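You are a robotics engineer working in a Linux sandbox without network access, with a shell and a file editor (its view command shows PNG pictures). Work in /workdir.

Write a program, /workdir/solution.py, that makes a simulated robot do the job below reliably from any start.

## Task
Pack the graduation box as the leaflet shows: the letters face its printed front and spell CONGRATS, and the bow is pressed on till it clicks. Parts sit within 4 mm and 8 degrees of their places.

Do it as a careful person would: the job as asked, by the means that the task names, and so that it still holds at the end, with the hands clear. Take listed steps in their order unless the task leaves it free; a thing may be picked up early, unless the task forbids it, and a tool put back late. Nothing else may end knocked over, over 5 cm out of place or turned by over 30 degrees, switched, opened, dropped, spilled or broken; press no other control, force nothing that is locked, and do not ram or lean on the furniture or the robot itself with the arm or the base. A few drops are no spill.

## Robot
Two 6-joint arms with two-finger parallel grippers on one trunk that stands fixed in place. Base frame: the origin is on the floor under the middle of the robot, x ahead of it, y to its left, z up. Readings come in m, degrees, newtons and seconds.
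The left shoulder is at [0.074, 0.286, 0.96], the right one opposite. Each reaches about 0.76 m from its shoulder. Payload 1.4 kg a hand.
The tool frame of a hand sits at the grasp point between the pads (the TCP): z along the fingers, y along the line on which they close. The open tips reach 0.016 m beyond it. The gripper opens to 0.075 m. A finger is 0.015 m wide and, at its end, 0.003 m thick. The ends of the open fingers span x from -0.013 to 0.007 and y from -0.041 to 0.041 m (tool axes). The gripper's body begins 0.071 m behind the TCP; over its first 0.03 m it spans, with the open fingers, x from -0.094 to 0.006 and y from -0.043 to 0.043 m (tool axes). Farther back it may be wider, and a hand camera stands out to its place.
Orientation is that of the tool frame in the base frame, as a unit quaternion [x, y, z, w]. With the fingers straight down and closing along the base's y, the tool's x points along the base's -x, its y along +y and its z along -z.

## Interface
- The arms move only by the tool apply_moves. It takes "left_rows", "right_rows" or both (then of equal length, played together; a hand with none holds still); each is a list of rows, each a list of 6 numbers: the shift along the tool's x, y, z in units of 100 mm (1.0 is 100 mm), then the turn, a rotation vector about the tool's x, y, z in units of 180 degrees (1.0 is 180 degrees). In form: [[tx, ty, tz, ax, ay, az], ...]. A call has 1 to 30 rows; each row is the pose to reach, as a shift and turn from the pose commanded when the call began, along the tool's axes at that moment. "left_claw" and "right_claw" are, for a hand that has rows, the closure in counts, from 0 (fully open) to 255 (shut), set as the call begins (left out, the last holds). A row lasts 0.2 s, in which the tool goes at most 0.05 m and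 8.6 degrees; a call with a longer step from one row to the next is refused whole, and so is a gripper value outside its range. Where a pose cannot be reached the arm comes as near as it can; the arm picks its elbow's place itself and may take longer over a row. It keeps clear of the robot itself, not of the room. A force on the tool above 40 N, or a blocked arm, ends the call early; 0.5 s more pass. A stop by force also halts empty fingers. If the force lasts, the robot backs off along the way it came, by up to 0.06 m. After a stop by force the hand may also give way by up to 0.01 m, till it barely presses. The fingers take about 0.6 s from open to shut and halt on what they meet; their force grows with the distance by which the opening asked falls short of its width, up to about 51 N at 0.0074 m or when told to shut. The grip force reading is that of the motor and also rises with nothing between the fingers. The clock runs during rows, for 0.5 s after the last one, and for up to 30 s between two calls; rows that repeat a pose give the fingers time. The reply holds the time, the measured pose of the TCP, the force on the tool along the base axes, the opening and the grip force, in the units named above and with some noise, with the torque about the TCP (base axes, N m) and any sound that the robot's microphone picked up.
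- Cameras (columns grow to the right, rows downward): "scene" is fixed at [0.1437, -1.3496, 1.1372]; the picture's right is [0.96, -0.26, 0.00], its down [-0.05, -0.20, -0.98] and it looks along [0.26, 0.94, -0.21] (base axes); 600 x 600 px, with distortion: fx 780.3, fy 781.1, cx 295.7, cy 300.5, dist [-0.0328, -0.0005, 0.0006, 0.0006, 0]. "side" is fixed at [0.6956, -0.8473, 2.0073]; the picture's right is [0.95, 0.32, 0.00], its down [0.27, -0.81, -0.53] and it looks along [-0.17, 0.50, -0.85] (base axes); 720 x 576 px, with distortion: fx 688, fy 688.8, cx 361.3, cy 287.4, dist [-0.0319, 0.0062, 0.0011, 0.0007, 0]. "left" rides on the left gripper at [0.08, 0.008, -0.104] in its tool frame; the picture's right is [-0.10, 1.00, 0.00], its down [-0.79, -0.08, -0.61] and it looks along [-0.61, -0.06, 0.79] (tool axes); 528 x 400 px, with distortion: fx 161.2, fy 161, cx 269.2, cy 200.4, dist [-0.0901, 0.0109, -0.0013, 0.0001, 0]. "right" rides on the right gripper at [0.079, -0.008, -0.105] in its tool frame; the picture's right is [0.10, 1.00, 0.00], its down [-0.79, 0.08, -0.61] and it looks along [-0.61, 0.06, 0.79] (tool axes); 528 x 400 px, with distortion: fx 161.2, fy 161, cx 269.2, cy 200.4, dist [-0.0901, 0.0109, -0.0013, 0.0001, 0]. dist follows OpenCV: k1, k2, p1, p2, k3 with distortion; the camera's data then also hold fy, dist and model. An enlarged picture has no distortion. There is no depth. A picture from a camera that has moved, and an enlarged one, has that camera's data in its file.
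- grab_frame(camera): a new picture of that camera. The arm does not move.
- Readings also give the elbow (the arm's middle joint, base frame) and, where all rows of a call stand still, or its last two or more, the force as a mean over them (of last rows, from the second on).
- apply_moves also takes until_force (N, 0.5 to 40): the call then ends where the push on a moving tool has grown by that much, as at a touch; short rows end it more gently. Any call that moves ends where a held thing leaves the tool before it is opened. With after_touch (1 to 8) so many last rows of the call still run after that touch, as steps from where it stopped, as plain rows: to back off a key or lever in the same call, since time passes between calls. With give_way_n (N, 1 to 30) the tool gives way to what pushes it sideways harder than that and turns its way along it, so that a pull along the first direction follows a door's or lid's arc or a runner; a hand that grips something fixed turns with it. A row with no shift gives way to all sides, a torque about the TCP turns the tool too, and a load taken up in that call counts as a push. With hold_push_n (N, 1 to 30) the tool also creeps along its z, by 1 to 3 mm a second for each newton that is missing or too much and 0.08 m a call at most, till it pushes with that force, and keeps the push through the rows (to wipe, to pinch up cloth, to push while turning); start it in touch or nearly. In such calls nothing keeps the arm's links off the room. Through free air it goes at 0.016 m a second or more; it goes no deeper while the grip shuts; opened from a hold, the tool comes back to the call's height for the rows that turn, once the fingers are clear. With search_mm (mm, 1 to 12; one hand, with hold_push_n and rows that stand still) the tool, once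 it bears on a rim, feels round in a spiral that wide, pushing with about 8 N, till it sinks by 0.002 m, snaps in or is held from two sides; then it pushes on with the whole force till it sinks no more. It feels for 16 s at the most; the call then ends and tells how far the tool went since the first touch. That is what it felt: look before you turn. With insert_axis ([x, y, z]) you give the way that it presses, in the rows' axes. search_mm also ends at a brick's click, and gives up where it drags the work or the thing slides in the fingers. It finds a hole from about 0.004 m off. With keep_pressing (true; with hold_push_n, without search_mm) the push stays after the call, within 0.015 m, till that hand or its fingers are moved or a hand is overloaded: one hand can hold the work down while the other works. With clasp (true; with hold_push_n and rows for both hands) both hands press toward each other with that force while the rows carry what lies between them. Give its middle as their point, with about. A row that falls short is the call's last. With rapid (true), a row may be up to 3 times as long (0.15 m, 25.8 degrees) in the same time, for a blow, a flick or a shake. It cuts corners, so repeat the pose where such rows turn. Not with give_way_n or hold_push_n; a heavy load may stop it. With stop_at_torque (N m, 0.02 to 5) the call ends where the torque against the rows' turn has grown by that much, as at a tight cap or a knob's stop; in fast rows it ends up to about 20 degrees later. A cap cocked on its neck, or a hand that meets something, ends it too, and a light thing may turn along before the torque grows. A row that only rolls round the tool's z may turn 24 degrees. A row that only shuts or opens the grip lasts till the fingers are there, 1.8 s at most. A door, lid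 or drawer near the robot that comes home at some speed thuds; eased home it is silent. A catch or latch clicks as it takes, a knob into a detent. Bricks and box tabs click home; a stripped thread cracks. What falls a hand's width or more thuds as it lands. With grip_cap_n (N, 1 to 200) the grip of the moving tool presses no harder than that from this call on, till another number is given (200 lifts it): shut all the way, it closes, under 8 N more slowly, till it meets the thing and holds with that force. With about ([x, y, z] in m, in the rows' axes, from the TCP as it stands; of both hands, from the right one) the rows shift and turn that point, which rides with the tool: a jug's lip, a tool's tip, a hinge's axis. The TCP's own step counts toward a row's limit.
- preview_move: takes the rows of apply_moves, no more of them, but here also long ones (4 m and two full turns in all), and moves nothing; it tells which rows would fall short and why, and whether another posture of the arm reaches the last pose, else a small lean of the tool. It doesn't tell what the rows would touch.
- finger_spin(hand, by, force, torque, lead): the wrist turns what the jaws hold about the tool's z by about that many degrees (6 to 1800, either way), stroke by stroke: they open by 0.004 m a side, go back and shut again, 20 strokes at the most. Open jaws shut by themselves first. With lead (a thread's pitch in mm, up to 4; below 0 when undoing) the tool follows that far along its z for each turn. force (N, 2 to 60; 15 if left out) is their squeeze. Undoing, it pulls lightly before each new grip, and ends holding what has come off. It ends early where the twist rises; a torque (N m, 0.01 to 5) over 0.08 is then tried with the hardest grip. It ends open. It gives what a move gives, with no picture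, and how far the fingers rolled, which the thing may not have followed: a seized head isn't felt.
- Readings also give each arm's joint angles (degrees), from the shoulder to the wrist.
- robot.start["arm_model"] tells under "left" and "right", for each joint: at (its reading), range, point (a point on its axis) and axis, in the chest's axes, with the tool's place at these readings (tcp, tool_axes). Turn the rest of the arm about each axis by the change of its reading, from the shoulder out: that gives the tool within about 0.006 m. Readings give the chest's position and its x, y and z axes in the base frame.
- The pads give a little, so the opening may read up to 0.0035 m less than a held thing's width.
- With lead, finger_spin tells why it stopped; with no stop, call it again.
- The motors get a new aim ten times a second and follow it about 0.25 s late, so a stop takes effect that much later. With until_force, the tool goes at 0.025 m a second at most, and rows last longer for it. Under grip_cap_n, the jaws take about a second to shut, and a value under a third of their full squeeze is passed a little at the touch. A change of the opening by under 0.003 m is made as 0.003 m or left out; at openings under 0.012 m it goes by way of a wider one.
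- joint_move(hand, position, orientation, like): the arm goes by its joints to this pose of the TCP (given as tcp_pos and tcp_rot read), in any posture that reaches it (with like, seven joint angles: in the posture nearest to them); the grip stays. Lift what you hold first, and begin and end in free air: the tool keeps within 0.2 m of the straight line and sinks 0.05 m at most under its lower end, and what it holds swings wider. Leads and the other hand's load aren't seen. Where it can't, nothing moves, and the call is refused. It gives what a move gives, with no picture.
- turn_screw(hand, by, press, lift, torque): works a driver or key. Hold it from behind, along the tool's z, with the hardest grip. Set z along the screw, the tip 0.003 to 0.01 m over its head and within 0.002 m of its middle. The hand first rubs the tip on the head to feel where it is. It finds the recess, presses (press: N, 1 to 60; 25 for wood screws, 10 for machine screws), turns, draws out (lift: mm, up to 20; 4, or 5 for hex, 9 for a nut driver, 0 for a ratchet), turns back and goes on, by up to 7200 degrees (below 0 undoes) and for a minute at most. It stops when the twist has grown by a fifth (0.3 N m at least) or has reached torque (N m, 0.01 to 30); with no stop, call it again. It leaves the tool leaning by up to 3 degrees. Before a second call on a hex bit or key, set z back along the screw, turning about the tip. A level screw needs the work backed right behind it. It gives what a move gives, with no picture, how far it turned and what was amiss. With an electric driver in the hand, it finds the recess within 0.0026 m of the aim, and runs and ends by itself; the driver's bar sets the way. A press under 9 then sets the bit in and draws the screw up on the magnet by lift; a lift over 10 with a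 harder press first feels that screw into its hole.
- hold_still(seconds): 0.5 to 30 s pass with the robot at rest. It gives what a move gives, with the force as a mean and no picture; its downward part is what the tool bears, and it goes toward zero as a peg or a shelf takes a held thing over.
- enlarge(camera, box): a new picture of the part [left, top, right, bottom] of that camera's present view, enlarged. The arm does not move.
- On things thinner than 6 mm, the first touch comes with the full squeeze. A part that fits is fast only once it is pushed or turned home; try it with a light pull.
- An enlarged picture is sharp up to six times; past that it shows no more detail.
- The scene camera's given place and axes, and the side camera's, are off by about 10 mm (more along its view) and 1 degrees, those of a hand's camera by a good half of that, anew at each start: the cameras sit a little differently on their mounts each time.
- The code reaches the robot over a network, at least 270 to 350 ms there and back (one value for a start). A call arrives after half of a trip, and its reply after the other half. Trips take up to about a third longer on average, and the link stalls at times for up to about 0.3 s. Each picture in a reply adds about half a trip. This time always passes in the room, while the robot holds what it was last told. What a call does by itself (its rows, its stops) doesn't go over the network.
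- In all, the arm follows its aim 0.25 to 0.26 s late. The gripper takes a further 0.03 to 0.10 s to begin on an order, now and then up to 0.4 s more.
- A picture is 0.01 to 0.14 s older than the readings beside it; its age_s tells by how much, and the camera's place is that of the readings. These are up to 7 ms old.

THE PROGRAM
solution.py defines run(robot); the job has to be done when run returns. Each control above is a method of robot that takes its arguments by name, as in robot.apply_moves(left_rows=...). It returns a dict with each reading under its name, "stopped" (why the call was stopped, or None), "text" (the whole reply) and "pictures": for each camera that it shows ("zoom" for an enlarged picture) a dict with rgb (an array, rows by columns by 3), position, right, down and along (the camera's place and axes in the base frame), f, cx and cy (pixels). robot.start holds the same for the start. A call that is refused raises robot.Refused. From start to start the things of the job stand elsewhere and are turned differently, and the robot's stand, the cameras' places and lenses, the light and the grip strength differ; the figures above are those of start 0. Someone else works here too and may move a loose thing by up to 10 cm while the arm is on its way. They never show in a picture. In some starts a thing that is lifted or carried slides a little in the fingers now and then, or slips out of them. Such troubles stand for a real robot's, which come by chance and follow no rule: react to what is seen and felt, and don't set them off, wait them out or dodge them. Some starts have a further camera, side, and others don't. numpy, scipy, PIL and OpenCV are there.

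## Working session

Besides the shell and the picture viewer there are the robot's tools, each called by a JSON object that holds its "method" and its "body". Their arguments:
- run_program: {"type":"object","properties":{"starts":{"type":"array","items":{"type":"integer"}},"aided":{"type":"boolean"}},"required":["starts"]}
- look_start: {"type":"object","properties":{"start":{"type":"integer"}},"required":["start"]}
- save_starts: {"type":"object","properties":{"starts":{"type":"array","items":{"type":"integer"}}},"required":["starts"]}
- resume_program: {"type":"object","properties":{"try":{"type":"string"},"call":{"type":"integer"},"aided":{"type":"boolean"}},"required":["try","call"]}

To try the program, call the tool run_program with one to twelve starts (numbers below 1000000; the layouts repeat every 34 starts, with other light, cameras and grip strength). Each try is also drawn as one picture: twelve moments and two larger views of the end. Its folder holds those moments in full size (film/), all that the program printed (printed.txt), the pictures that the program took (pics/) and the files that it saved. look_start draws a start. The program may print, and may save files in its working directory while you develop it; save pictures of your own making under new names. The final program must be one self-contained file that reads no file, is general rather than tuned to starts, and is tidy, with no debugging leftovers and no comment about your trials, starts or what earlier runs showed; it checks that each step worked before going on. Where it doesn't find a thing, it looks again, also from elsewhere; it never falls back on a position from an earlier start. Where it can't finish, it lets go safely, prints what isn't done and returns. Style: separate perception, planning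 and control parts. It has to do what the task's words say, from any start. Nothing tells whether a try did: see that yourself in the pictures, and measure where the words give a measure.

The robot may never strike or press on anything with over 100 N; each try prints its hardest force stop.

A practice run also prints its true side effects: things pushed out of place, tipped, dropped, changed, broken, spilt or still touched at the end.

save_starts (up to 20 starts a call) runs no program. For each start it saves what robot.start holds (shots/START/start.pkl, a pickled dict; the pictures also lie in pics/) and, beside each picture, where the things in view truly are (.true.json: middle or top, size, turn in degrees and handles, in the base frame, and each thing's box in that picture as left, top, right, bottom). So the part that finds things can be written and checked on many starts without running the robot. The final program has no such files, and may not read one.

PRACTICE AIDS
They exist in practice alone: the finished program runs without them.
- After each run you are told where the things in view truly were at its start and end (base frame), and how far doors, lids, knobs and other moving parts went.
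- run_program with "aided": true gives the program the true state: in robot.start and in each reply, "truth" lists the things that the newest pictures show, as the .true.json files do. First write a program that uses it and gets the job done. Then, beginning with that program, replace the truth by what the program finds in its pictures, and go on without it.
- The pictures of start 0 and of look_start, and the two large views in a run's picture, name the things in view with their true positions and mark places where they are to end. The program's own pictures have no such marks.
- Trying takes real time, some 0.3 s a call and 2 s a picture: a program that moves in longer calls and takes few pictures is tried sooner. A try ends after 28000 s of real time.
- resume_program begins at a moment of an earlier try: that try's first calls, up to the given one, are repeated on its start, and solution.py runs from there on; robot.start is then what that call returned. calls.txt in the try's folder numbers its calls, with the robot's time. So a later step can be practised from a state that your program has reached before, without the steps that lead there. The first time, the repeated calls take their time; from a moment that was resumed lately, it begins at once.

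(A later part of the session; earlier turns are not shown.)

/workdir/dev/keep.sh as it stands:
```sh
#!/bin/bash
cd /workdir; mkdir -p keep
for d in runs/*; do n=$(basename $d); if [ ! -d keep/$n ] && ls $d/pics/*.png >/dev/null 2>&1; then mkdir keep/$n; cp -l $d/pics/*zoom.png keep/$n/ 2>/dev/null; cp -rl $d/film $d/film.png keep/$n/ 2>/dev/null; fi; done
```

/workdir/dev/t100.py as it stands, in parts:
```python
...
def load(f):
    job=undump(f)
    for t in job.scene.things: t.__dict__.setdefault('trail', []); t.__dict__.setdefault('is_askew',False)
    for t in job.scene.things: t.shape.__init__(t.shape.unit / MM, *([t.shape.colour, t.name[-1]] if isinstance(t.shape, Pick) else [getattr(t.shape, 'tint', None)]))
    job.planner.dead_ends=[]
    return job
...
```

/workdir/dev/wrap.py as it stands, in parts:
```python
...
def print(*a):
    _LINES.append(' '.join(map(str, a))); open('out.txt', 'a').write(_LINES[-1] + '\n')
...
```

{"method": "run_program", "body": {"starts": [90,63,65,66,68,70,72,74], "aided": true}}

```text
start 90: the program ran to its end; ended at 2097 s after 1202 calls; force stops 0; side effects: none; picture: runs/082_start90/film.png
truly, at the start (base frame, m): graduation gift box middle [0.706, -0.013, 0.755], turned -91.0 degrees; card insert middle [0.715, -0.373, 0.759], turned -38.0 degrees; chocolate bite cake middle [0.6, 0.41, 0.762], turned -22.0 degrees; lemon bite cake middle [0.517, 0.385, 0.762], turned 77.0 degrees; red velvet bite cake middle [0.547, 0.174, 0.762], turned -115.0 degrees; lemon bite cake middle [0.631, 0.215, 0.762], turned -37.0 degrees; lemon bite cake middle [0.567, 0.258, 0.762], turned -3.0 degrees; red velvet bite cake middle [0.606, 0.539, 0.762], turned -104.0 degrees; lemon bite cake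 middle [0.553, 0.098, 0.762], turned -29.0 degrees; chocolate bite cake middle [0.535, 0.449, 0.762], turned 160.0 degrees; red letter pick middle [0.482, -0.257, 0.773], turned -89.0 degrees; orange letter pick middle [0.533, -0.304, 0.773], turned -89.0 degrees; yellow letter pick middle [0.479, -0.16, 0.773], turned -89.0 degrees; green letter pick middle [0.53, -0.207, 0.773], turned -89.0 degrees; teal letter pick middle [0.483, -0.305, 0.773], turned -89.0 degrees; blue letter pick middle [0.529, -0.159, 0.773], turned -89.0 degrees
truly, at the end (base frame, m): graduation gift box middle [0.573, 0.2, 0.755], turned -90.0 degrees; card insert middle [0.573, 0.2, 0.763], turned 90.0 degrees; chocolate bite cake middle [0.605, 0.285, 0.766], turned -50.0 degrees; lemon bite cake middle [0.604, 0.229, 0.766], turned 67.0 degrees; red velvet bite cake middle [0.605, 0.172, 0.766], turned -158.0 degrees; lemon bite cake middle [0.541, 0.171, 0.766], turned -9.0 degrees; lemon bite cake middle [0.541, 0.287, 0.766], turned 35.0 degrees; red velvet bite cake middle [0.542, 0.229, 0.766], turned -112.0 degrees; lemon bite cake middle [0.604, 0.113, 0.766], turned -24.0 degrees; chocolate bite cake middle [0.543, 0.113, 0.766], turned 115.0 degrees; red letter pick middle [0.606, 0.285, 0.791], turned -89.0 degrees; orange letter pick middle [0.605, 0.229, 0.791], turned -90.0 degrees; yellow letter pick middle [0.604, 0.17, 0.791], turned -91.0 degrees; green letter pick middle [0.603, 0.112, 0.791], turned -91.0 degrees; teal letter pick middle [0.54, 0.287, 0.791], turned -91.0 degrees; blue letter pick middle [0.54, 0.228, 0.791], turned -89.0 degrees
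[1197] snap']; DONE

start 63: the program ran to its end; ended at 1548 s after 890 calls; force stops 0; side effects: none; picture: runs/082_start63/film.png
truly, at the start (base frame, m): graduation gift box middle [0.498, -0.078, 0.742], turned -89.0 degrees; card insert middle [0.666, -0.407, 0.747], turned -125.0 degrees; chocolate bite cake middle [0.494, 0.153, 0.75], turned -97.0 degrees; lemon bite cake middle [0.343, 0.483, 0.75], turned -81.0 degrees; red velvet bite cake middle [0.284, 0.099, 0.75], turned -66.0 degrees; lemon bite cake middle [0.452, 0.265, 0.75], turned -90.0 degrees; lemon bite cake middle [0.307, 0.363, 0.75], turned 178.0 degrees; red velvet bite cake middle [0.393, 0.153, 0.75], turned 169.0 degrees; lemon bite cake middle [0.666, -0.039, 0.75], turned -11.0 degrees; chocolate bite cake middle [0.327, 0.235, 0.75], turned 8.0 degrees; red letter pick middle [0.282, -0.297, 0.761], turned -91.0 degrees; orange letter pick middle [0.333, -0.348, 0.761], turned -91.0 degrees; yellow letter pick middle [0.283, -0.197, 0.761], turned -91.0 degrees; green letter pick middle [0.334, -0.248, 0.761], turned -91.0 degrees; teal letter pick middle [0.281, -0.348, 0.761], turned -91.0 degrees; blue letter pick middle [0.335, -0.198, 0.761], turned -91.0 degrees
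truly, at the end (base frame, m): graduation gift box middle [0.419, -0.049, 0.742], turned -65.0 degrees; card insert middle [0.419, -0.049, 0.751], turned -65.0 degrees; chocolate bite cake middle [0.425, -0.144, 0.754], turned -146.0 degrees; lemon bite cake middle [0.436, -0.007, 0.754], turned -177.0 degrees; red velvet bite cake middle [0.377, -0.036, 0.754], turned -42.0 degrees; lemon bite cake middle [0.487, -0.117, 0.754], turned -118.0 degrees; lemon bite cake middle [0.353, 0.018, 0.754], turned 134.0 degrees; red velvet bite cake middle [0.46, -0.062, 0.754], turned 169.0 degrees; lemon bite cake middle [0.403, -0.091, 0.754], turned 3.0 degrees; chocolate bite cake middle [0.409, 0.046, 0.754], turned -12.0 degrees; red letter pick middle [0.411, 0.047, 0.78], turned -66.0 degrees; orange letter pick middle [0.437, -0.008, 0.78], turned -65.0 degrees; yellow letter pick middle [0.459, -0.062, 0.78], turned -65.0 degrees; green letter pick middle [0.486, -0.117, 0.78], turned -65.0 degrees; teal letter pick middle [0.352, 0.018, 0.78], turned -65.0 degrees; blue letter pick middle [0.376, -0.036, 0.78], turned -65.0 degrees
[134] lost insert; [885] snap']; DONE

start 65: the program ran to its end; ended at 1449 s after 835 calls; force stops 0; side effects: none; picture: runs/082_start65/film.png
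truly, at the start (base frame, m): graduation gift box middle [0.507, -0.035, 0.749], turned -84.0 degrees; card insert middle [0.699, -0.456, 0.754], turned 60.0 degrees; chocolate bite cake middle [0.286, 0.388, 0.756], turned 126.0 degrees; lemon bite cake middle [0.32, 0.317, 0.756], turned 76.0 degrees; red velvet bite cake middle [0.352, -0.049, 0.756], turned -151.0 degrees; lemon bite cake middle [0.318, 0.193, 0.756], turned -153.0 degrees; lemon bite cake middle [0.254, 0.272, 0.756], turned -2.0 degrees; red velvet bite cake middle [0.421, 0.411, 0.756], turned 174.0 degrees; lemon bite cake middle [0.623, 0.078, 0.756], turned 88.0 degrees; chocolate bite cake middle [0.359, 0.05, 0.756], turned -130.0 degrees; red letter pick middle [0.361, -0.404, 0.768], turned -81.0 degrees; orange letter pick middle [0.419, -0.444, 0.768], turned -81.0 degrees; yellow letter pick middle [0.345, -0.307, 0.768], turned -81.0 degrees; green letter pick middle [0.404, -0.347, 0.768], turned -81.0 degrees; teal letter pick middle [0.369, -0.452, 0.768], turned -81.0 degrees; blue letter pick middle [0.396, -0.299, 0.768], turned -81.0 degrees
truly, at the end (base frame, m): graduation gift box middle [0.472, -0.117, 0.749], turned -74.0 degrees; card insert middle [0.472, -0.118, 0.758], turned 106.0 degrees; chocolate bite cake middle [0.464, -0.211, 0.76], turned 39.0 degrees; lemon bite cake middle [0.528, -0.194, 0.76], turned -22.0 degrees; red velvet bite cake middle [0.51, -0.138, 0.76], turned 172.0 degrees; lemon bite cake middle [0.493, -0.081, 0.76], turned -156.0 degrees; lemon bite cake middle [0.417, -0.041, 0.76], turned -6.0 degrees; red velvet bite cake middle [0.432, -0.098, 0.76], turned 129.0 degrees; lemon bite cake middle [0.449, -0.154, 0.76], turned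 84.0 degrees; chocolate bite cake middle [0.477, -0.025, 0.76], turned -142.0 degrees; red letter pick middle [0.477, -0.024, 0.786], turned -74.0 degrees; orange letter pick middle [0.494, -0.081, 0.786], turned -74.0 degrees; yellow letter pick middle [0.512, -0.139, 0.786], turned -75.0 degrees; green letter pick middle [0.528, -0.194, 0.786], turned -74.0 degrees; teal letter pick middle [0.418, -0.043, 0.786], turned -73.0 degrees; blue letter pick middle [0.431, -0.098, 0.786], turned -74.0 degrees
[830] snap']; DONE

start 66: the program ran to its end; ended at 1615 s after 923 calls; force stops 0; side effects: none; picture: runs/082_start66/film.png
truly, at the start (base frame, m): graduation gift box middle [0.665, -0.029, 0.744], turned 94.0 degrees; card insert middle [0.749, -0.416, 0.749], turned -26.0 degrees; chocolate bite cake middle [0.494, 0.247, 0.751], turned -102.0 degrees; lemon bite cake middle [0.4, 0.447, 0.751], turned 43.0 degrees; red velvet bite cake middle [0.55, 0.153, 0.751], turned 89.0 degrees; lemon bite cake middle [0.468, 0.057, 0.751], turned -134.0 degrees; lemon bite cake middle [0.484, 0.324, 0.751], turned 13.0 degrees; red velvet bite cake middle [0.528, 0.43, 0.751], turned -132.0 degrees; lemon bite cake middle [0.487, -0.145, 0.751], turned 51.0 degrees; chocolate bite cake middle [0.422, 0.172, 0.751], turned -43.0 degrees; red letter pick middle [0.488, -0.338, 0.763], turned -56.0 degrees; orange letter pick middle [0.558, -0.351, 0.763], turned -56.0 degrees; yellow letter pick middle [0.433, -0.255, 0.763], turned -56.0 degrees; green letter pick middle [0.503, -0.268, 0.763], turned -56.0 degrees; teal letter pick middle [0.515, -0.379, 0.763], turned -56.0 degrees; blue letter pick middle [0.476, -0.227, 0.763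], turned -56.0 degrees
truly, at the end (base frame, m): graduation gift box middle [0.49, -0.032, 0.744], turned 93.0 degrees; card insert middle [0.49, -0.032, 0.752], turned 93.0 degrees; chocolate bite cake middle [0.519, 0.059, 0.755], turned -156.0 degrees; lemon bite cake middle [0.453, 0.056, 0.755], turned -22.0 degrees; red velvet bite cake middle [0.524, -0.06, 0.755], turned 67.0 degrees; lemon bite cake middle [0.527, -0.119, 0.755], turned -153.0 degrees; lemon bite cake middle [0.521, -0.001, 0.755], turned 26.0 degrees; red velvet bite cake middle [0.455, -0.004, 0.755], turned 160.0 degrees; lemon bite cake middle [0.459, -0.064, 0.755], turned 71.0 degrees; chocolate bite cake middle [0.463, -0.121, 0.755], turned -64.0 degrees; red letter pick middle [0.461, -0.122, 0.781], turned -86.0 degrees; orange letter pick middle [0.459, -0.065, 0.781], turned -87.0 degrees; yellow letter pick middle [0.455, -0.004, 0.781], turned -87.0 degrees; green letter pick middle [0.453, 0.056, 0.781], turned -87.0 degrees; teal letter pick middle [0.528, -0.119, 0.781], turned -87.0 degrees; blue letter pick middle [0.523, -0.06, 0.781], turned -87.0 degrees
[918] snap']; DONE

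start 68: the program ran to its end; ended at 1718 s after 969 calls; force stops 0; side effects: none; picture: runs/082_start68/film.png
truly, at the start (base frame, m): graduation gift box middle [0.523, -0.017, 0.749], turned -85.0 degrees; card insert middle [0.718, -0.397, 0.754], turned 85.0 degrees; chocolate bite cake middle [0.323, 0.253, 0.757], turned 151.0 degrees; lemon bite cake middle [0.353, 0.413, 0.757], turned -170.0 degrees; red velvet bite cake middle [0.346, 0.071, 0.757], turned 27.0 degrees; lemon bite cake middle [0.671, 0.026, 0.757], turned -50.0 degrees; lemon bite cake middle [0.667, 0.211, 0.757], turned -75.0 degrees; red velvet bite cake middle [0.466, 0.184, 0.757], turned 36.0 degrees; lemon bite cake middle [0.391, -0.103, 0.757], turned 171.0 degrees; chocolate bite cake middle [0.386, 0.16, 0.757], turned 86.0 degrees; red letter pick middle [0.439, -0.376, 0.768], turned -81.0 degrees; orange letter pick middle [0.5, -0.418, 0.768], turned -81.0 degrees; yellow letter pick middle [0.423, -0.274, 0.768], turned -81.0 degrees; green letter pick middle [0.484, -0.316, 0.768], turned -81.0 degrees; teal letter pick middle [0.447, -0.427, 0.768], turned -81.0 degrees; blue letter pick middle [0.475, -0.266, 0.768], turned -81.0 degrees
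truly, at the end (base frame, m): graduation gift box middle [0.414, -0.046, 0.749], turned -87.0 degrees; card insert middle [0.414, -0.046, 0.758], turned 93.0 degrees; chocolate bite cake middle [0.384, -0.139, 0.761], turned 115.0 degrees; lemon bite cake middle [0.446, -0.014, 0.761], turned 160.0 degrees; red velvet bite cake middle [0.449, -0.075, 0.761], turned 26.0 degrees; lemon bite cake middle [0.381, -0.08, 0.761], turned -18.0 degrees; lemon bite cake middle [0.375, 0.044, 0.761], turned -109.0 degrees; red velvet bite cake middle [0.38, -0.016, 0.761], turned 25.0 degrees; lemon bite cake middle [0.453, -0.137, 0.761], turned 147.0 degrees; chocolate bite cake middle [0.444, 0.048, 0.761], turned 70.0 degrees; red letter pick middle [0.445, 0.048, 0.787], turned -87.0 degrees; orange letter pick middle [0.447, -0.016, 0.787], turned -87.0 degrees; yellow letter pick middle [0.449, -0.076, 0.787], turned -87.0 degrees; green letter pick middle [0.453, -0.137, 0.787], turned -87.0 degrees; teal letter pick middle [0.376, 0.045, 0.787], turned -87.0 degrees; blue letter pick middle [0.38, -0.018, 0.787], turned -87.0 degrees
[430] lost red velvet cake; [964] snap']; DONE

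start 70: the program ran to its end; ended at 1527 s after 902 calls; force stops 0; side effects: none; picture: runs/082_start70/film.png
truly, at the start (base frame, m): graduation gift box middle [0.634, -0.003, 0.75], turned 73.0 degrees; card insert middle [0.733, -0.425, 0.754], turned 22.0 degrees; chocolate bite cake middle [0.527, 0.239, 0.757], turned 108.0 degrees; lemon bite cake middle [0.444, 0.358, 0.757], turned 125.0 degrees; red velvet bite cake middle [0.41, 0.181, 0.757], turned -19.0 degrees; lemon bite cake middle [0.44, 0.253, 0.757], turned 87.0 degrees; lemon bite cake middle [0.596, 0.327, 0.757], turned 127.0 degrees; red velvet bite cake middle [0.602, 0.469, 0.757], turned 39.0 degrees; lemon bite cake middle [0.479, 0.073, 0.757], turned -180.0 degrees; chocolate bite cake middle [0.468, 0.435, 0.757], turned 133.0 degrees; red letter pick middle [0.429, -0.283, 0.768], turned -96.0 degrees; orange letter pick middle [0.474, -0.338, 0.768], turned -96.0 degrees; yellow letter pick middle [0.44, -0.186, 0.768], turned -96.0 degrees; green letter pick middle [0.485, -0.241, 0.768], turned -96.0 degrees; teal letter pick middle [0.423, -0.332, 0.768], turned -96.0 degrees; blue letter pick middle [0.49, -0.192, 0.768], turned -96.0 degrees
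truly, at the end (base frame, m): graduation gift box middle [0.476, -0.001, 0.75], turned 97.0 degrees; card insert middle [0.476, 0.0, 0.758], turned 97.0 degrees; chocolate bite cake middle [0.496, 0.091, 0.761], turned 77.0 degrees; lemon bite cake middle [0.434, 0.082, 0.761], turned 69.0 degrees; red velvet bite cake middle [0.44, 0.024, 0.761], turned -59.0 degrees; lemon bite cake middle [0.503, 0.034, 0.761], turned 105.0 degrees; lemon bite cake middle [0.518, -0.083, 0.761], turned 75.0 degrees; red velvet bite cake middle [0.511, -0.024, 0.761], turned -15.0 degrees; lemon bite cake middle [0.447, -0.033, 0.761], turned -164.0 degrees; chocolate bite cake middle [0.455, -0.091, 0.761], turned 74.0 degrees; red letter pick middle [0.457, -0.091, 0.786], turned -82.0 degrees; orange letter pick middle [0.447, -0.032, 0.786], turned -83.0 degrees; yellow letter pick middle [0.442, 0.025, 0.786], turned -82.0 degrees; green letter pick middle [0.436, 0.082, 0.786], turned -82.0 degrees; teal letter pick middle [0.518, -0.083, 0.786], turned -83.0 degrees; blue letter pick middle [0.51, -0.024, 0.786], turned -82.0 degrees
[187] lost chocolate cake; [897] snap']; DONE

start 72: the program ran to its end; ended at 1407 s after 771 calls; force stops 0; side effects: none; picture: runs/082_start72/film.png
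truly, at the start (base frame, m): graduation gift box middle [0.499, -0.105, 0.747], turned -97.0 degrees; card insert middle [0.615, -0.511, 0.752], turned 60.0 degrees; chocolate bite cake middle [0.381, -0.01, 0.754], turned 136.0 degrees; lemon bite cake middle [0.604, 0.076, 0.754], turned -151.0 degrees; red velvet bite cake middle [0.63, -0.075, 0.754], turned 56.0 degrees; lemon bite cake middle [0.468, 0.123, 0.754], turned -46.0 degrees; lemon bite cake middle [0.425, 0.206, 0.754], turned -71.0 degrees; red velvet bite cake middle [0.379, 0.083, 0.754], turned -178.0 degrees; lemon bite cake middle [0.415, 0.281, 0.754], turned 154.0 degrees; chocolate bite cake middle [0.478, 0.383, 0.754], turned -43.0 degrees; red letter pick middle [0.313, -0.36, 0.766], turned -101.0 degrees; orange letter pick middle [0.354, -0.419, 0.766], turned -101.0 degrees; yellow letter pick middle [0.332, -0.263, 0.766], turned -101.0 degrees; green letter pick middle [0.373, -0.322, 0.766], turned -101.0 degrees; teal letter pick middle [0.303, -0.409, 0.766], turned -101.0 degrees; blue letter pick middle [0.382, -0.273, 0.766], turned -101.0 degrees
truly, at the end (base frame, m): graduation gift box middle [0.5, -0.105, 0.747], turned -97.0 degrees; card insert middle [0.5, -0.105, 0.755], turned 82.0 degrees; chocolate bite cake middle [0.543, -0.021, 0.758], turned 149.0 degrees; lemon bite cake middle [0.463, -0.131, 0.758], turned -149.0 degrees; red velvet bite cake middle [0.473, -0.071, 0.758], turned 44.0 degrees; lemon bite cake middle [0.537, -0.08, 0.758], turned -77.0 degrees; lemon bite cake middle [0.52, -0.197, 0.758], turned -62.0 degrees; red velvet bite cake middle [0.528, -0.138, 0.758], turned 106.0 degrees; lemon bite cake middle [0.481, -0.012, 0.758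], turned 106.0 degrees; chocolate bite cake middle [0.455, -0.189, 0.758], turned -119.0 degrees; red letter pick middle [0.542, -0.022, 0.784], turned -98.0 degrees; orange letter pick middle [0.537, -0.079, 0.784], turned -98.0 degrees; yellow letter pick middle [0.53, -0.137, 0.784], turned -97.0 degrees; green letter pick middle [0.52, -0.197, 0.784], turned -98.0 degrees; teal letter pick middle [0.481, -0.011, 0.784], turned -97.0 degrees; blue letter pick middle [0.474, -0.071, 0.784], turned -98.0 degrees
[257] lost lemon cake; [766] snap']; DONE

start 74: the program ran to its end; ended at 1707 s after 931 calls; force stops 0; side effects: none; picture: runs/082_start74/film.png
truly, at the start (base frame, m): graduation gift box middle [0.589, -0.054, 0.751], turned -111.0 degrees; card insert middle [0.619, -0.407, 0.756], turned 10.0 degrees; chocolate bite cake middle [0.595, 0.168, 0.758], turned -70.0 degrees; lemon bite cake middle [0.505, 0.316, 0.758], turned -97.0 degrees; red velvet bite cake middle [0.432, 0.402, 0.758], turned 172.0 degrees; lemon bite cake middle [0.407, 0.098, 0.758], turned 121.0 degrees; lemon bite cake middle [0.515, 0.196, 0.758], turned 86.0 degrees; red velvet bite cake middle [0.441, 0.512, 0.758], turned 126.0 degrees; lemon bite cake middle [0.417, -0.106, 0.758], turned 69.0 degrees; chocolate bite cake middle [0.42, 0.298, 0.758], turned 58.0 degrees; red letter pick middle [0.346, -0.34, 0.77], turned -91.0 degrees; orange letter pick middle [0.395, -0.389, 0.77], turned -91.0 degrees; yellow letter pick middle [0.347, -0.243, 0.77], turned -91.0 degrees; green letter pick middle [0.397, -0.292, 0.77], turned -91.0 degrees; teal letter pick middle [0.345, -0.388, 0.77], turned -91.0 degrees; blue letter pick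 middle [0.397, -0.244, 0.77], turned -91.0 degrees
truly, at the end (base frame, m): graduation gift box middle [0.451, -0.049, 0.751], turned -86.0 degrees; card insert middle [0.45, -0.05, 0.76], turned 94.0 degrees; chocolate bite cake middle [0.423, -0.139, 0.762], turned -109.0 degrees; lemon bite cake middle [0.412, 0.034, 0.762], turned -155.0 degrees; red velvet bite cake middle [0.482, -0.076, 0.762], turned 116.0 degrees; lemon bite cake middle [0.486, -0.134, 0.762], turned 103.0 degrees; lemon bite cake middle [0.419, -0.08, 0.762], turned 102.0 degrees; red velvet bite cake middle [0.415, -0.024, 0.762], turned 71.0 degrees; lemon bite cake middle [0.479, -0.02, 0.762], turned 71.0 degrees; chocolate bite cake middle [0.476, 0.039, 0.762], turned 28.0 degrees; red letter pick middle [0.477, 0.038, 0.787], turned -86.0 degrees; orange letter pick middle [0.478, -0.02, 0.787], turned -87.0 degrees; yellow letter pick middle [0.482, -0.075, 0.787], turned -86.0 degrees; green letter pick middle [0.488, -0.134, 0.787], turned -86.0 degrees; teal letter pick middle [0.411, 0.034, 0.787], turned -87.0 degrees; blue letter pick middle [0.415, -0.024, 0.787], turned -86.0 degrees
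[294] lost red velvet cake; [926] snap']; DONE
```

```bash
cd /workdir/dev; ./keep.sh; python3 chk.py 82 2>&1 | tail -30; grep -E '^==|result|LOST' ../runs/082_start90/out.txt | cut -c1-110
```

```text
start63 calls 890 moves 23 fails ['163'] True s 0.964 ins 0.2/0 cake 2.2/0 pick 2.4/1
start65 calls 835 moves 20 fails ['112'] True s 0.943 ins 1.0/0 cake 2.0/0 pick 3.0/1
start66 calls 923 moves 24 fails ['214', '840'] True s 0.954 ins 0.0/0 cake 1.5/0 pick 1.9/0
start68 calls 969 moves 24 fails [] True s 0.989 ins 0.2/0 cake 2.0/0 pick 2.6/0
start70 calls 902 moves 22 fails ['152', '816'] True s 0.943 ins 1.0/0 cake 2.5/0 pick 2.5/0
start72 calls 771 moves 19 fails [] True s 0.954 ins 0.0/0 cake 2.6/0 pick 3.2/1
start74 calls 931 moves 24 fails ['842'] True s 0.929 ins 1.5/0 cake 3.0/0 pick 3.1/1
start90 calls 1202 moves 31 fails ['238', '594', '667', '853', '921', '1069', '1085', '1111'] True s 0.925 ins 0.4/0 cake 1.7/0 pick 2.5/1
== red velvet cake left tilt 32 cost 3.0 lean 0 hand 32 -> table lean 0
== lemon cake right tilt 44 cost 4.3 lean 0 hand 44 -> table lean 0
== bow left tilt 36 cost 4.7 lean 0 hand 36 -> table lean 0
== box right tilt 36 cost 2.4 lean 0 hand 36 -> table lean 0
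== box left tilt 28 cost 0.8 lean 0 hand 27 -> table lean 0
== insert right tilt 54 cost 13.5 lean 0 hand 54 -> table lean 0
[238] result  insert     463.8  23.4  -3.2 yaw -58.8 False
== insert right tilt 36 cost 5.9 
[275] result  insert       1.9   1.7  -0.6 yaw 0.0 True
== chocolate cake left tilt 36 cost 2.8 
[314] result  chocolate   -0.5   0.8  -0.6 yaw 60.3 True
== lemon cake left tilt 36 cost 3.3 
[355] result  lemon cake   0.2   1.8  -0.2 yaw 89.6 True
== red velvet cake left tilt 40 cost 4.3 
[386] result  red velvet   1.4   2.2  -0.3 yaw 45.5 True
== lemon cake right tilt 36 cost 2.5 
[419] result  lemon cake   0.8  -0.3   0.5 yaw 89.6 True
== lemon cake left tilt 24 cost 1.6 
[467] result  lemon cake   0.2   2.0  -1.0 yaw -79.0 True
== red velvet cake left tilt 40 cost 3.6 
[498] result  red velvet   0.0   2.0  -1.0 yaw 89.8 True
== lemon cake left tilt 40 cost 3.1 
[529] result  lemon cake  -0.3   2.3  -0.6 yaw 89.8 True
== chocolate cake left tilt 36 cost 3.1 
[560] result  chocolate    0.7   2.0  -1.1 yaw 45.7 True
== pick C right tilt 28 cost 11.3 
[594] result  pick C     118.6 -61.6   0.9 yaw 1.8 False
== pick C left tilt 28 cost 5.6 
[627] result  pick C       0.4   3.1   0.6 yaw 1.5 True
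== pick O right tilt 28 cost 13.9 
[667] result  pick O      60.0 -65.5   0.4 yaw 0.7 False
== pick O left tilt 32 cost 7.7 
[701] result  pick O       0.2   0.3   1.0 yaw 0.2 True
== pick N right tilt 40 cost 12.5 
[747] result  pick N       0.0   1.5   0.9 yaw -0.1 True
== pick G right tilt 28 cost 5.5 
[797] result  pick G       0.7  -2.3   0.4 yaw -0.0 True
== pick R right tilt 28 cost 7.0 
[853] result  pick R     115.4  -3.5   1.6 yaw 0.9 False
== pick R left tilt 28 cost 3.2 
[887] result  pick R      -0.4  -1.7   0.5 yaw -0.7 True
== pick A right tilt 28 cost 7.7 
[921] result  pick A      57.4  -5.1   0.9 yaw -0.2 False
== pick A left tilt 28 cost 3.5 
[955] result  pick A       1.7  -0.8  -0.2 yaw 0.8 True
== pick T right tilt 28 cost 3.0 
[989] result  pick T       2.0  -1.3   0.9 yaw 0.5 True
== pick S right tilt 28 cost 1.7 
[1039] result  pick S      -1.2   1.8   1.0 yaw -2.0 True
== box left tilt 20 cost 1.7 lean 0 hand 20 -> table lean 0
[1069] result  lid        -166.6 204.9  -5.4 yaw 6.0 False
== box left tilt 20 cost 1.3 lean 0 hand 20 -> table lean 0
[1085] result  lid        -81.6 205.2  -5.7 yaw 5.2 False
== lid left tilt 66 cost 33.1 lean 0 hand 66 -> table lean 0
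[1111] result  lid        -248.6  93.6  -2.5 yaw 60.1 False
== lid left tilt 40 cost 19.5 
[1148] result  lid          0.2   1.3  -0.1 yaw -0.2 True
== bow left tilt 36 cost 2.2 
[1184] result  bow         -0.0   0.1   1.3 yaw -57.9 True
```

```bash
cd /workdir; cat src/70_job.py src/90_run.py
```

```text
# ======================================================================================
# The job
# ======================================================================================

class Job:
    def __init__(self, robot):
        self.robot = robot
        self.scene = self.planner = self.active = self.destination = None
        self.views, self.box_views, self.cakes, self.hands, self.seats = [], [], [], {}, {}
        self.arms = {side: Arm(robot, side) for side in ("left", "right")}
        self.eyes = {side: Eye(robot, arm) for side, arm in self.arms.items()}
        self.calibration = Calibration({side: arm.model for side, arm in self.arms.items()}, self.arms["left"].model.base[2] - 0.22)
        self.to_do = [("finding the box", self.calibrate), ("finding the parts", self.survey), ("the insert", self.line_box),
                      ("the cakes", self.fill_box), ("the letters", self.spell), ("the lid", self.cover), ("the bow", self.adorn)]

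    def park(self, arm):
        arm.travel(radial_pose(arm.model, *PARKING), **arm.jaws(FULL_GAP))

    def calibrate(self):
        """Looks at the box from many sides with each hand, which tells how the arms and their cameras truly stand."""
        for arm in self.arms.values():
            self.park(arm)
        calibration = self.calibration
        for side, arm in self.arms.items():
            eye = self.eyes[side]
            for x, y in FIRST_LOOKS:
                arm.travel(overview_pose(arm.model, origin(calibration.box) + [x, y, 0]))
                if calibration.sight(side, eye.look()):
                    break
            else:
                raise Trouble("the box was not found")
            target, fingers = origin(calibration.box), []
            for index, pose in enumerate(viewing_poses(arm.model, target, target[2], 11)):
                arm.travel(pose, **arm.jaws((FULL_GAP, 0.03, 0.05)[index % 3]))
                view = eye.look_at(carry(calibration.box, rectangle(0.18, 0.12, 0)))
                if calibration.sight(side, view):
                    self.box_views.append(view)
                if index % 2:
                    fingers.append(eye.look(Eye.FINGERS))
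            calibration.sight_fingers(side, fingers)
            arm.anchor()
            self.look_about(side)

    def look_about(self, side, offset=(0, 0)):
        arm, box = self.arms[side], origin(self.calibration.box)
        for x, y in np.add(SURVEY[side], offset):
            spot = np.array([max(box[0] + x, NEAREST), y, box[2]])
            arm.travel(overview_pose(arm.model, spot), **arm.jaws(FULL_GAP))
            self.views.append(self.eyes[side].look_at(spot + circle(0.23, 0)))
        self.park(arm)

    def read_scene(self):
        for view in self.views + self.box_views:
            view.locate()
        box, scale = self.calibration.box, self.calibration.scale
        box = max((box, box @ turn(Z, np.pi)), key=lambda pose: np.median(Box(scale).print_seen(self.box_views, pose) or [0.04]))
        return Scene(self.views, box, scale, self.robot.start["chest position"])

    def survey(self):
        """Finds all parts, looking again from other places as long as one is missing."""
        for offset in SECOND_LOOKS + [None]:
            try:
                self.scene = self.read_scene()
                break
            except Trouble:
                if offset is None:
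                    raise
            for side in self.arms:
                self.look_about(side, offset)
        self.views, self.box_views = [], []
        self.planner = Planner(self.scene, self.calibration.models)
        self.hands = {side: Hand(self.arms[side], self.eyes[side], self.planner) for side in self.arms}

    def hand(self, side):
        """That hand, once the other has made room."""
        if self.active not in (None, side):
            self.hands[self.active].park()
        self.active = side
        return self.hands[side]

    def seat(self, base, x, y, z, depth):
        unit = base.shape.unit
        return Seat(base, np.array([x, y, z]) * unit, depth * unit, self.scene.box, np.eye(4))

    def persist(self, step, *arguments):
        """Repeats a step till it says that it is done, looking again for whatever it has lost."""
        troubles = []
        for thing in self.scene.things:
            thing.false_alarms = 0
        for _ in range(14):
            try:
                while troubles:
                    self.mend(troubles.pop())
                self.unload()
                if step(*arguments):
                    return
            except (Lost, Stopped) as trouble:
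                troubles.append(trouble)
        raise Trouble("a step kept failing")

    def mend(self, trouble):
        if isinstance(trouble, Stopped):
            self.hands[self.active].recover()
            return
        thing, free = trouble.thing, [side for side, hand in self.hands.items() if not hand.load]
        note("lost", thing, None, None)
        hand = self.hand(self.planner.nearest(thing, free))
        landmark, before = self.scene.landmark(thing), thing.pose
        hand.search(landmark)
        has_stayed = landmark is not thing and apart(thing.pose, before) < 8 * MM
        if has_stayed and thing.shape.patch and not (thing in self.scene.cakes and hand.sees(thing)):
            thing.base = None
            hand.search(thing)
            if thing in self.seats and self.seats[thing].holds(thing):
                thing.base = self.seats[thing].base
        thing.false_alarms += isinstance(trouble, Unseen) and apart(thing.pose, before) < 8 * MM

    def transfer(self, thing, move):
        if not np.isfinite(move.cost):
            raise OutOfReach(thing)
        hand, self.destination = self.hand(move.side), move.seat
        note("move", thing, move, None)
        if move.is_drag:
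            hand.drag(thing, move.grasp, inverse(thing.pose) @ move.seat.pose)
        else:
            hand.take(thing, move.grasp)
            hand.rise()
            self.unload()

    def unload(self):
        """Puts what is held into its seat or, failing that, anywhere from where it can be taken anew."""
        for side, hand in self.hands.items():
            if hand.load and not self.hand(side).put(self.destination):
                if not any(hand.put(seat) for seat in self.planner.refuges(side, hand.load, hand.hold)):
                    hand.put_back()

    def bring(self, thing, seat):
        """One move towards having the thing in its seat. Returns whether it is there."""
        if seat.holds(thing):
            return True
        move = self.planner.next_move(thing, seat)
        if move.cost < AWKWARD or not self.ease(thing, seat):
            self.transfer(thing, move)
        note("result", thing, seat, None)
        return seat.holds(thing)

    def ease(self, thing, seat):
        """One move that makes it easier to bring the thing. Returns whether there was one."""
        has_moved_box = not self.scene.lid.base and not self.draw_box()
        return has_moved_box or self.rake(thing) or self.free(thing) or thing is self.scene.insert and self.tow(thing, seat)

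    def rake(self, thing):
        lid, (move, way) = self.scene.lid, self.planner.raking(thing)
        if np.isfinite(move.cost):
            hand, before = self.hand(move.side), thing.pose
            hand.search(thing)
            if apart(thing.pose, before) < 6 * MM:
                self.destination = Seat.on_table(lid.pose, np.eye(4))
                note("move", lid, move, None)
                hand.take(lid, move.grasp)
                hand.rise()
                hand.rake(thing, move.seat, way)
                self.unload()
        return np.isfinite(move.cost)

    def free(self, thing):
        other, move = self.planner.freeing(thing)
        if np.isfinite(move.cost):
            self.transfer(other, move)
        return np.isfinite(move.cost)

    def tow(self, insert, seat):
        side, path, end = self.planner.tow(insert, seat)
        if side:
            self.hand(side).tow(insert, path, end)
        return bool(side)

    def draw_box(self):
        """One move towards having the box where it is best packed. Returns whether it is there."""
        box = self.scene.box
        for goal in self.planner.packing_places()[:12]:
            obstacles = self.planner.in_the_way(box, goal)
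            if not all(np.isfinite(self.planner.taking(thing, thing.pose)).any() for thing in obstacles):
                continue
            for thing in obstacles:
                self.transfer(thing, self.planner.clearing(thing, goal))
            move = self.planner.drag(box, goal)
            if np.isfinite(move.cost):
                self.transfer(box, move)
                return False
        return True

    def place(self, thing, seat):
        self.persist(self.bring, thing, seat)
        self.seats[thing], thing.base = seat, seat.base
        self.restore()

    def restore(self):
        """Puts back whatever has come out of its seat."""
        for thing, seat in self.seats.items():
            if thing.base is not seat.base:
                self.place(thing, seat)

    def try_placing(self, thing, seat):
        with contextlib.suppress(OutOfReach):
            self.place(thing, seat)
        return thing in self.seats

    def crooked_letters(self):
        """Looks over the filled box. Returns the picks that stand badly, each with its place."""
        box, hand, crooked = self.scene.box, self.hands[self.active], []
        hand.look_over(origin(box.pose), 0.28)
        hand.locate(box, 14 * MM)
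        for (x, y), cake, pick in zip(SLOTS, self.cakes, self.scene.picks):
            view = hand.look_at(cake, pick)
            hand.locate(cake, 6 * MM, view, rise=0.1 * MM)
            hand.locate(pick, 5 * MM, view, rise=0.1 * MM)
            place = self.seat(box, x, y, Box.FLOOR + Cake.HOLE_FLOOR, 0).pose
            middle = origin(cake.pose) + (origin(pick.pose) - origin(cake.pose)) * Pick.HALF_WAY
            note("stand", pick, place, middle)
            if length((middle - origin(place))[:2]) > 3 * MM or abs(wrap(heading(pick.pose) - heading(place), np.pi)) > 4 * DEG:
                crooked.append((pick, place))
        return crooked

    def straighten_letters(self):
        self.restore()
        for _ in range(2):
            crooked = self.crooked_letters()
            for pick, place in crooked:
                goal = alike(upright(*origin(place)[:2], pick.pose[2, 3], heading(place)), pick.pose)
                move = self.planner.drag(pick, goal)
                if np.isfinite(move.cost):
                    self.transfer(pick, move)
            if not crooked:
                break
        return True

    @property
    def clicked(self):
        return any(arm.clicked for arm in self.arms.values())

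    def fasten(self, bow, seat):
        """One move towards having the bow clicked home. Returns whether it is."""
        if self.bring(bow, seat) and not self.clicked:
            side, target = self.planner.pressing(bow)
            self.hand(side).press(bow, target)
        return self.clicked

    def line_box(self):
        box = self.scene.box
        self.persist(self.draw_box)
        self.place(self.scene.insert, self.seat(box, 0, 0, Box.FLOOR, 20))
        box.shape.fill()

    def fill_box(self):
        while len(self.cakes) < len(SLOTS):
            slot = len(self.cakes)
            seat = self.seat(self.scene.box, *SLOTS[slot], Box.FLOOR, 13)
            choice = [cake for cake in self.scene.cakes if cake.name.startswith(FLAVOURS[slot]) and cake not in self.cakes]
            cake = min(choice, key=lambda cake: 0 if seat.holds(cake) else self.planner.transfer(cake, seat).cost)
            self.place(cake, seat)
            self.cakes.append(cake)

    def spell(self):
        self.persist(self.draw_box)
        seats = {pick: self.seat(cake, 0, 0, Cake.HOLE_FLOOR, Cake.HOLE_DEPTH) for pick, cake in zip(self.scene.picks, self.cakes)}
        hemmed_in = []
        for row in (self.scene.picks[:4], self.scene.picks[4:]):
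            # The hardest first, while other cakes are still free to hand it over in.
            for pick in sorted(row, key=lambda pick: -self.planner.transfer(pick, seats[pick]).cost):
                hemmed_in = [other for other in [pick] + hemmed_in if not self.try_placing(other, seats[other])]
        for pick in hemmed_in:
            self.place(pick, seats[pick])
        self.persist(self.straighten_letters)

    def cover(self):
        self.scene.box.shape.veil()
        self.place(self.scene.lid, self.seat(self.scene.box, 0, 0, Box.LEDGE, 20))

    def adorn(self):
        self.persist(self.fasten, self.scene.bow, self.seat(self.scene.lid, 0, 0, Lid.TOP + 2, 14))

    def pack(self):
        while self.to_do:
            self.to_do[0][1]()
            self.to_do.pop(0)

    def stand_clear(self):
        """Puts down whatever is still held and takes the hands away."""
        for side, hand in self.hands.items():
            if hand.load:
                self.hand(side).put_back()
        if self.active:
            self.hands[self.active].park()


def run(robot):
    job = Job(robot)
    for part in (job.pack, job.stand_clear):
        try:
            part()
        except (Trouble, robot.Refused) as trouble:
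            print(f"Stopped, because {trouble}.")
    print("Not done: " + ", ".join(name for name, _ in job.to_do) + "." if job.to_do else "The box is packed.")
```

```bash
cd /workdir; grep -n "class Pick" -A95 src/25_shapes.py; ls runs/082_start70 runs/082_start70/film
```

```text
328:class Pick(Shape):
329-    MIDDLE, STROKE = 38.5, 2.3
330-    HALF_WAY, wobble, pivot, steadiness = 26.5 / MIDDLE, 3 * DEG, MIDDLE, 0.3
331-    tolerance, blind_tilt = 1.4 * MM, 28 * DEG
332-    patch, finding_support, spins = (14.5, MIDDLE), 0.6, np.arange(0, 180, 45) * DEG
333-    jaw_axes = np.array([(x, 0, z) for x, z, _ in circle(1, 0) if abs(z) < 0.9] + [(0, 1, 0), (0, -1, 0)])
334-    grip, sure_support = Grip([(0, 0, 90 * DEG, 0)], MIDDLE, 0, 29, 12, slack=8, deeper=4), 0.95
335-    SWINGS = np.r_[lattice(np.arange(-14, 15, 4), [0]), lattice([-4, 0, 4], [-24, -14, -7, 7, 14, 24])] * DEG
336-    COLUMNS = [(0, 0, 14.5, 4, 0, 46), (0, 0, 9, 4, 0, 53)]
337-    # The discs with dark letters have the colours of the cakes and the insert, so their outline is not enough.
338-    DARK_LETTERS = {"O": circle(1, 0)[np.arange(-1, 24), :2] * [6, 8.1],
339-                    "N": np.concatenate([np.linspace(a, b, 9, endpoint=False) for a, b in
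340-                                         itertools.pairwise(lattice([-5.45, 5.45], [-8.2, 8.2]))])}
341-
342-    def __init__(self, scale, tint, letter):
343-        super().__init__(scale, tint)
344-        self.letter, self.colour, self.is_tint_rough = letter, tint, True
345-
346-    def refine_tint(self, view, pose, blockers):
347-        """Takes its colour anew from the first close picture that is not overexposed."""
348-        points, normals, _ = next(visible_contour(view, self, pose, blockers))
349-        colours = sample(view.rgb, view.project(carry(pose, points))[0] - 4 * normals)
350-        lit = np.median(colours[total(colours) >= np.median(total(colours))], 0)
351-        if self.is_tint_rough and lit.max() < 0.96 * view.rgb.max():
352-            self.colour = self.tint = tuple(lit)
353-            self.is_tint_rough = False
354-
355-    def build(self):
356-        disc = lathe((13.5, -4), (14.5, -3), (14.5, 3), (13.5, 4))
357-        return [disc[:, [0, 2, 1]] + [0, 0, self.MIDDLE], lathe((0.8, 0), (2.1, 2), (2.1, 24))]
358-
359-    def swung(self, pose):
360-        middle, (roll, pitch) = shift(z=self.MIDDLE * self.unit), self.SWINGS.T
361-        return pose @ middle @ turn(X, pitch) @ turn(Y, roll) @ inverse(middle)
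362-
363-    def blindness(self, hands):
364-        """From straight above, the disc hides the stick."""
365-        return super().blindness(hands) + 12 * ramp(unit_length(carry(hands, CAMERA) - origin(hands))[..., 2], 0.9, 0.96)
366-
367-    def contour(self, view, pose):
368-        disc, stick = self.solids
369-        points, normals = silhouette(view, pose, [stick], [disc])
370-        # The tip counts threefold, since little else tells how far the stick has swung towards the camera.
371-        tip = np.repeat(np.flatnonzero(points[:, 2] < 1.9 * self.unit), 2)
372-        edges = [(*silhouette(view, pose, [disc]), self.colour), (points, normals, "any"), (points[tip], normals[tip], "any")]
373-        ray = carry(inverse(pose), origin(view.pose)) - disc.mean(0)
374-        facing = unit_length(ray)[1]
375-        stroke = self.STROKE * self.unit * view.focal / length(ray)
376-        if self.letter in self.DARK_LETTERS and abs(facing) > 0.3 and stroke > 4.5:
377-            line = np.insert(self.DARK_LETTERS[self.letter], 1, -4.2, 1) + [0, 0, self.MIDDLE]
378-            line = carry(turn(Z, np.pi * (facing > 0)), line * self.unit)
379-            along = unit_length(np.diff(line, axis=0))
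380-            for side in (1, -1):
381-                across = np.cross(along, [0, side, 0])
382-                rim = (line[1:] + line[:-1]) / 2 + across * self.STROKE / 2 * self.unit
383-                edges.append((rim, picture_normals(view, pose, rim, along, across), "ink"))
384-        return edges
385-
386-
387-class Lid(Shape):
388-    """Of clear plastic; it is known by its ribbon."""
389-
390-    colour, plan_colour, least_score = "ribbon", "deep gold", 0.5
391-    plan_height = TOP = 78
392-    HALF, snug, blind_tilt = (138, 78.4), True, 18 * DEG
393-    RIBBON, TAIL = 8, 20
394-    grip = Grip(lattice([0], [0], np.arange(0, 180, 10) * DEG, [0]), TOP + 9, TOP + 1, 21.2, 20, slack=12, weight=1.1)
395-    COLUMNS = [(0, 0, *HALF, 0, TOP), (0, 0, 0, 0, 10.6, TOP + 16)]
396-
397-    def build(self):
398-        return [block(*self.HALF, 0, self.TOP, 6), lathe((10.6, self.TOP), (10.6, self.TOP + 16))]
399-
400-    def opaque(self):
401-        return [block(self.RIBBON, self.HALF[1], self.TOP - 1, self.TOP)]
402-
403-    def pattern(self, x, y):
404-        x, y = np.abs(x), np.abs(y)
405-        return (x < 5) & (y < 75), (x > 12) & (x < 24) & (y < 75) | (x < 8) & (y > 84) & (y < 96)
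406-
407-    def blindness(self, hands):
408-        """The ribbon shows best from its ends."""
409-        return super().blindness(hands) + 10 * hands[..., 1, 1] ** 4
410-
411-    def entry(self, pose, depth, arm_base):
412-        """The near corner goes down first, outside the box, and is then drawn against it."""
413-        sides = np.sign(carry(inverse(pose), arm_base)[:2])
414-        slopes = 6 * sides / self.HALF
415-        tipped = turn(Y, slopes[0]) @ turn(X, -slopes[1])
416-        return [pose @ shift(*out * MM * sides, depth + up * MM) @ tipped for out, up in ((5, 12), (5, 2), (-4, 2), (-4, -4))]
417-
418-    def from_plan(self, views, pose):
419-        """Seen lengthways, the ribbon's tails look like more of its top, so the match may lie anywhere along it."""
420-        def points(heights, shares):
421-            half = np.r_[lattice([-4, 4], self.HALF[1:], heights), lattice([-4, 4], np.array(shares) * self.HALF[1], [self.TOP])]
422-            return np.r_[half, half * [1, -1, 1]] * self.unit
423-
runs/082_start70:
calls.txt
film
film.png
job152.pkl
job178.pkl
job225.pkl
job262.pkl
job293.pkl
job324.pkl
job360.pkl
job391.pkl
job422.pkl
job453.pkl
job499.pkl
job531.pkl
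job563.pkl
job595.pkl
job651.pkl
job689.pkl
job733.pkl
job777.pkl
job816.pkl
job857.pkl
job88.pkl
job886.pkl
log.pkl
out.txt
pics
printed.txt
solution.py

runs/082_start70/film:
00_0s.png
01_57s.png
02_93s.png
03_168s.png
04_239s.png
05_380s.png
06_530s.png
07_771s.png
08_905s.png
09_1115s.png
10_1304s.png
11_1527s.png
```

View /workdir/runs/082_start70/film.png

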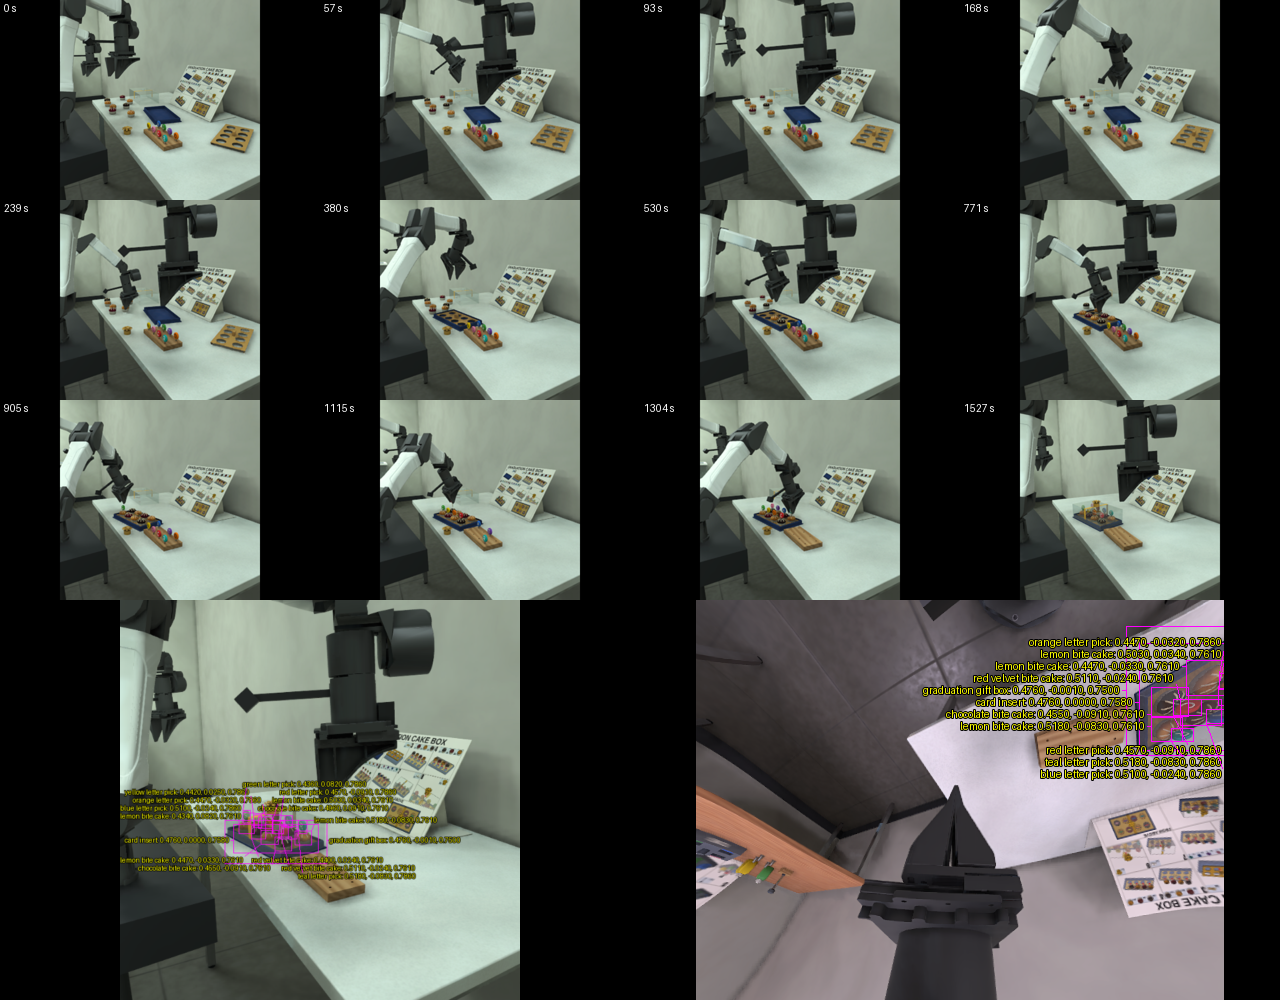

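```bash
cd /workdir; python3 - <<'E'
import json,glob,os
for d in sorted(glob.glob('shots/*'),key=lambda s:int(s.split('/')[1])):
    f=glob.glob(d+'/**/*side*.true.json',recursive=True)
    if not f: continue
    T=json.load(open(f[0]))
    T=T if isinstance(T,list) else T.get('things',T)
    p=[t for t in T if 'letter' in t['name']]
    if p: print(d,p[0].get('yaw'),p[0].get('centre'),[t.get('box') for t in p][:2])
E
```

```text
shots/0 -81.0 [0.439, -0.376, 0.768] [[305, 374, 311, 389], [327, 403, 333, 419]]
shots/1 -92.0 [0.448, -0.302, 0.768] [[298, 398, 307, 413], [317, 431, 325, 446]]
shots/2 -96.0 [0.429, -0.283, 0.768] [[449, 147, 456, 163], [431, 129, 437, 145]]
shots/3 -92.0 [0.384, -0.328, 0.761] [[346, 138, 351, 151], [322, 128, 327, 141]]
shots/4 -101.0 [0.313, -0.36, 0.766] [[493, 202, 502, 218], [484, 182, 494, 197]]
shots/5 -95.0 [0.476, -0.249, 0.766] [[480, 128, 489, 144], [468, 102, 476, 119]]
shots/6 -91.0 [0.346, -0.34, 0.77] [[357, 132, 363, 145], [334, 126, 340, 138]]
shots/7 -87.0 [0.396, -0.321, 0.763] [[337, 360, 346, 379], [377, 373, 387, 393]]
shots/8 -102.0 [0.39, -0.377, 0.772] [[432, 427, 447, 452], [486, 441, 504, 466]]
shots/9 -107.0 [0.452, -0.206, 0.763] [[418, 447, 430, 467], [464, 468, 477, 488]]
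shots/10 -99.0 [0.422, -0.329, 0.777] [[490, 201, 497, 214], [480, 188, 487, 200]]
shots/11 -76.0 [0.359, -0.323, 0.771] [[340, 157, 347, 170], [314, 156, 322, 168]]
shots/12 -118.0 [0.266, -0.42, 0.772] [[443, 451, 454, 470], [486, 474, 498, 494]]
shots/13 -103.0 [0.282, -0.32, 0.775] [[434, 427, 446, 441], [470, 430, 484, 444]]
shots/14 -77.0 [0.39, -0.331, 0.77] [[484, 460, 501, 473], [525, 450, 542, 464]]
shots/15 -103.0 [0.475, -0.329, 0.765] [[279, 153, 284, 167], [260, 141, 265, 155]]
shots/16 -76.0 [0.407, -0.314, 0.768] [[284, 381, 293, 401], [314, 415, 322, 436]]
shots/17 -67.0 [0.495, -0.308, 0.764] [[479, 178, 484, 192], [458, 163, 463, 176]]
shots/18 -88.0 [0.324, -0.378, 0.765] [[284, 84, 293, 99], [251, 80, 261, 95]]
shots/19 -84.0 [0.479, -0.254, 0.766] [[330, 361, 335, 377], [357, 375, 362, 390]]
```

```bash
cd /workdir; python3 - <<'E'
import json,glob,os,numpy as np
for n in range(20):
    d='shots/%d'%n
    for cam in ('side','scene'):
        f=glob.glob(d+'/**/*%s*.true.json'%cam,recursive=True)
        if not f: continue
        T=json.load(open(f[0])); T=T if isinstance(T,list) else T.get('things',T)
        C=json.load(open(f[0].replace('.true','')))
        p=[t for t in T if 'letter' in t['name']]
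        if not p: continue
        y=np.radians(p[0]['yaw']); back=np.array([-np.sin(y),np.cos(y),0])
        r=np.array(C['position'])-p[0]['centre']
        B=np.array([t['box'] for t in p])
        if back@r/np.linalg.norm(r)>.5: print(n,cam,'%.2f'%(back@r/np.linalg.norm(r)),'%.2f'%np.linalg.norm(r),B[:,:2].min(0),B[:,2:].max(0))
E
```

```text
Traceback (most recent call last):
  File "<stdin>", line 13, in <module>
KeyError: 'box'
```

```bash
cd /workdir; python3 - <<'E'
import json,glob,os,numpy as np
for n in range(20):
    d='shots/%d'%n
    for cam in ('side','scene'):
        f=glob.glob(d+'/**/*%s*.true.json'%cam,recursive=True)
        if not f: continue
        T=json.load(open(f[0])); T=T if isinstance(T,list) else T.get('things',T)
        C=json.load(open(f[0].replace('.true','')))
        p=[t for t in T if 'letter' in t['name'] and 'box' in t]
        if not p: continue
        y=np.radians(p[0]['yaw']); back=np.array([-np.sin(y),np.cos(y),0])
        r=np.array(C['position'])-p[0]['centre']
        B=np.array([t['box'] for t in p])
        if back@r/np.linalg.norm(r)>.5: print(n,cam,'%.2f'%(back@r/np.linalg.norm(r)),'%.2f'%np.linalg.norm(r),B[:,:2].min(0),B[:,2:].max(0))
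E
```

```text
(no output)
```

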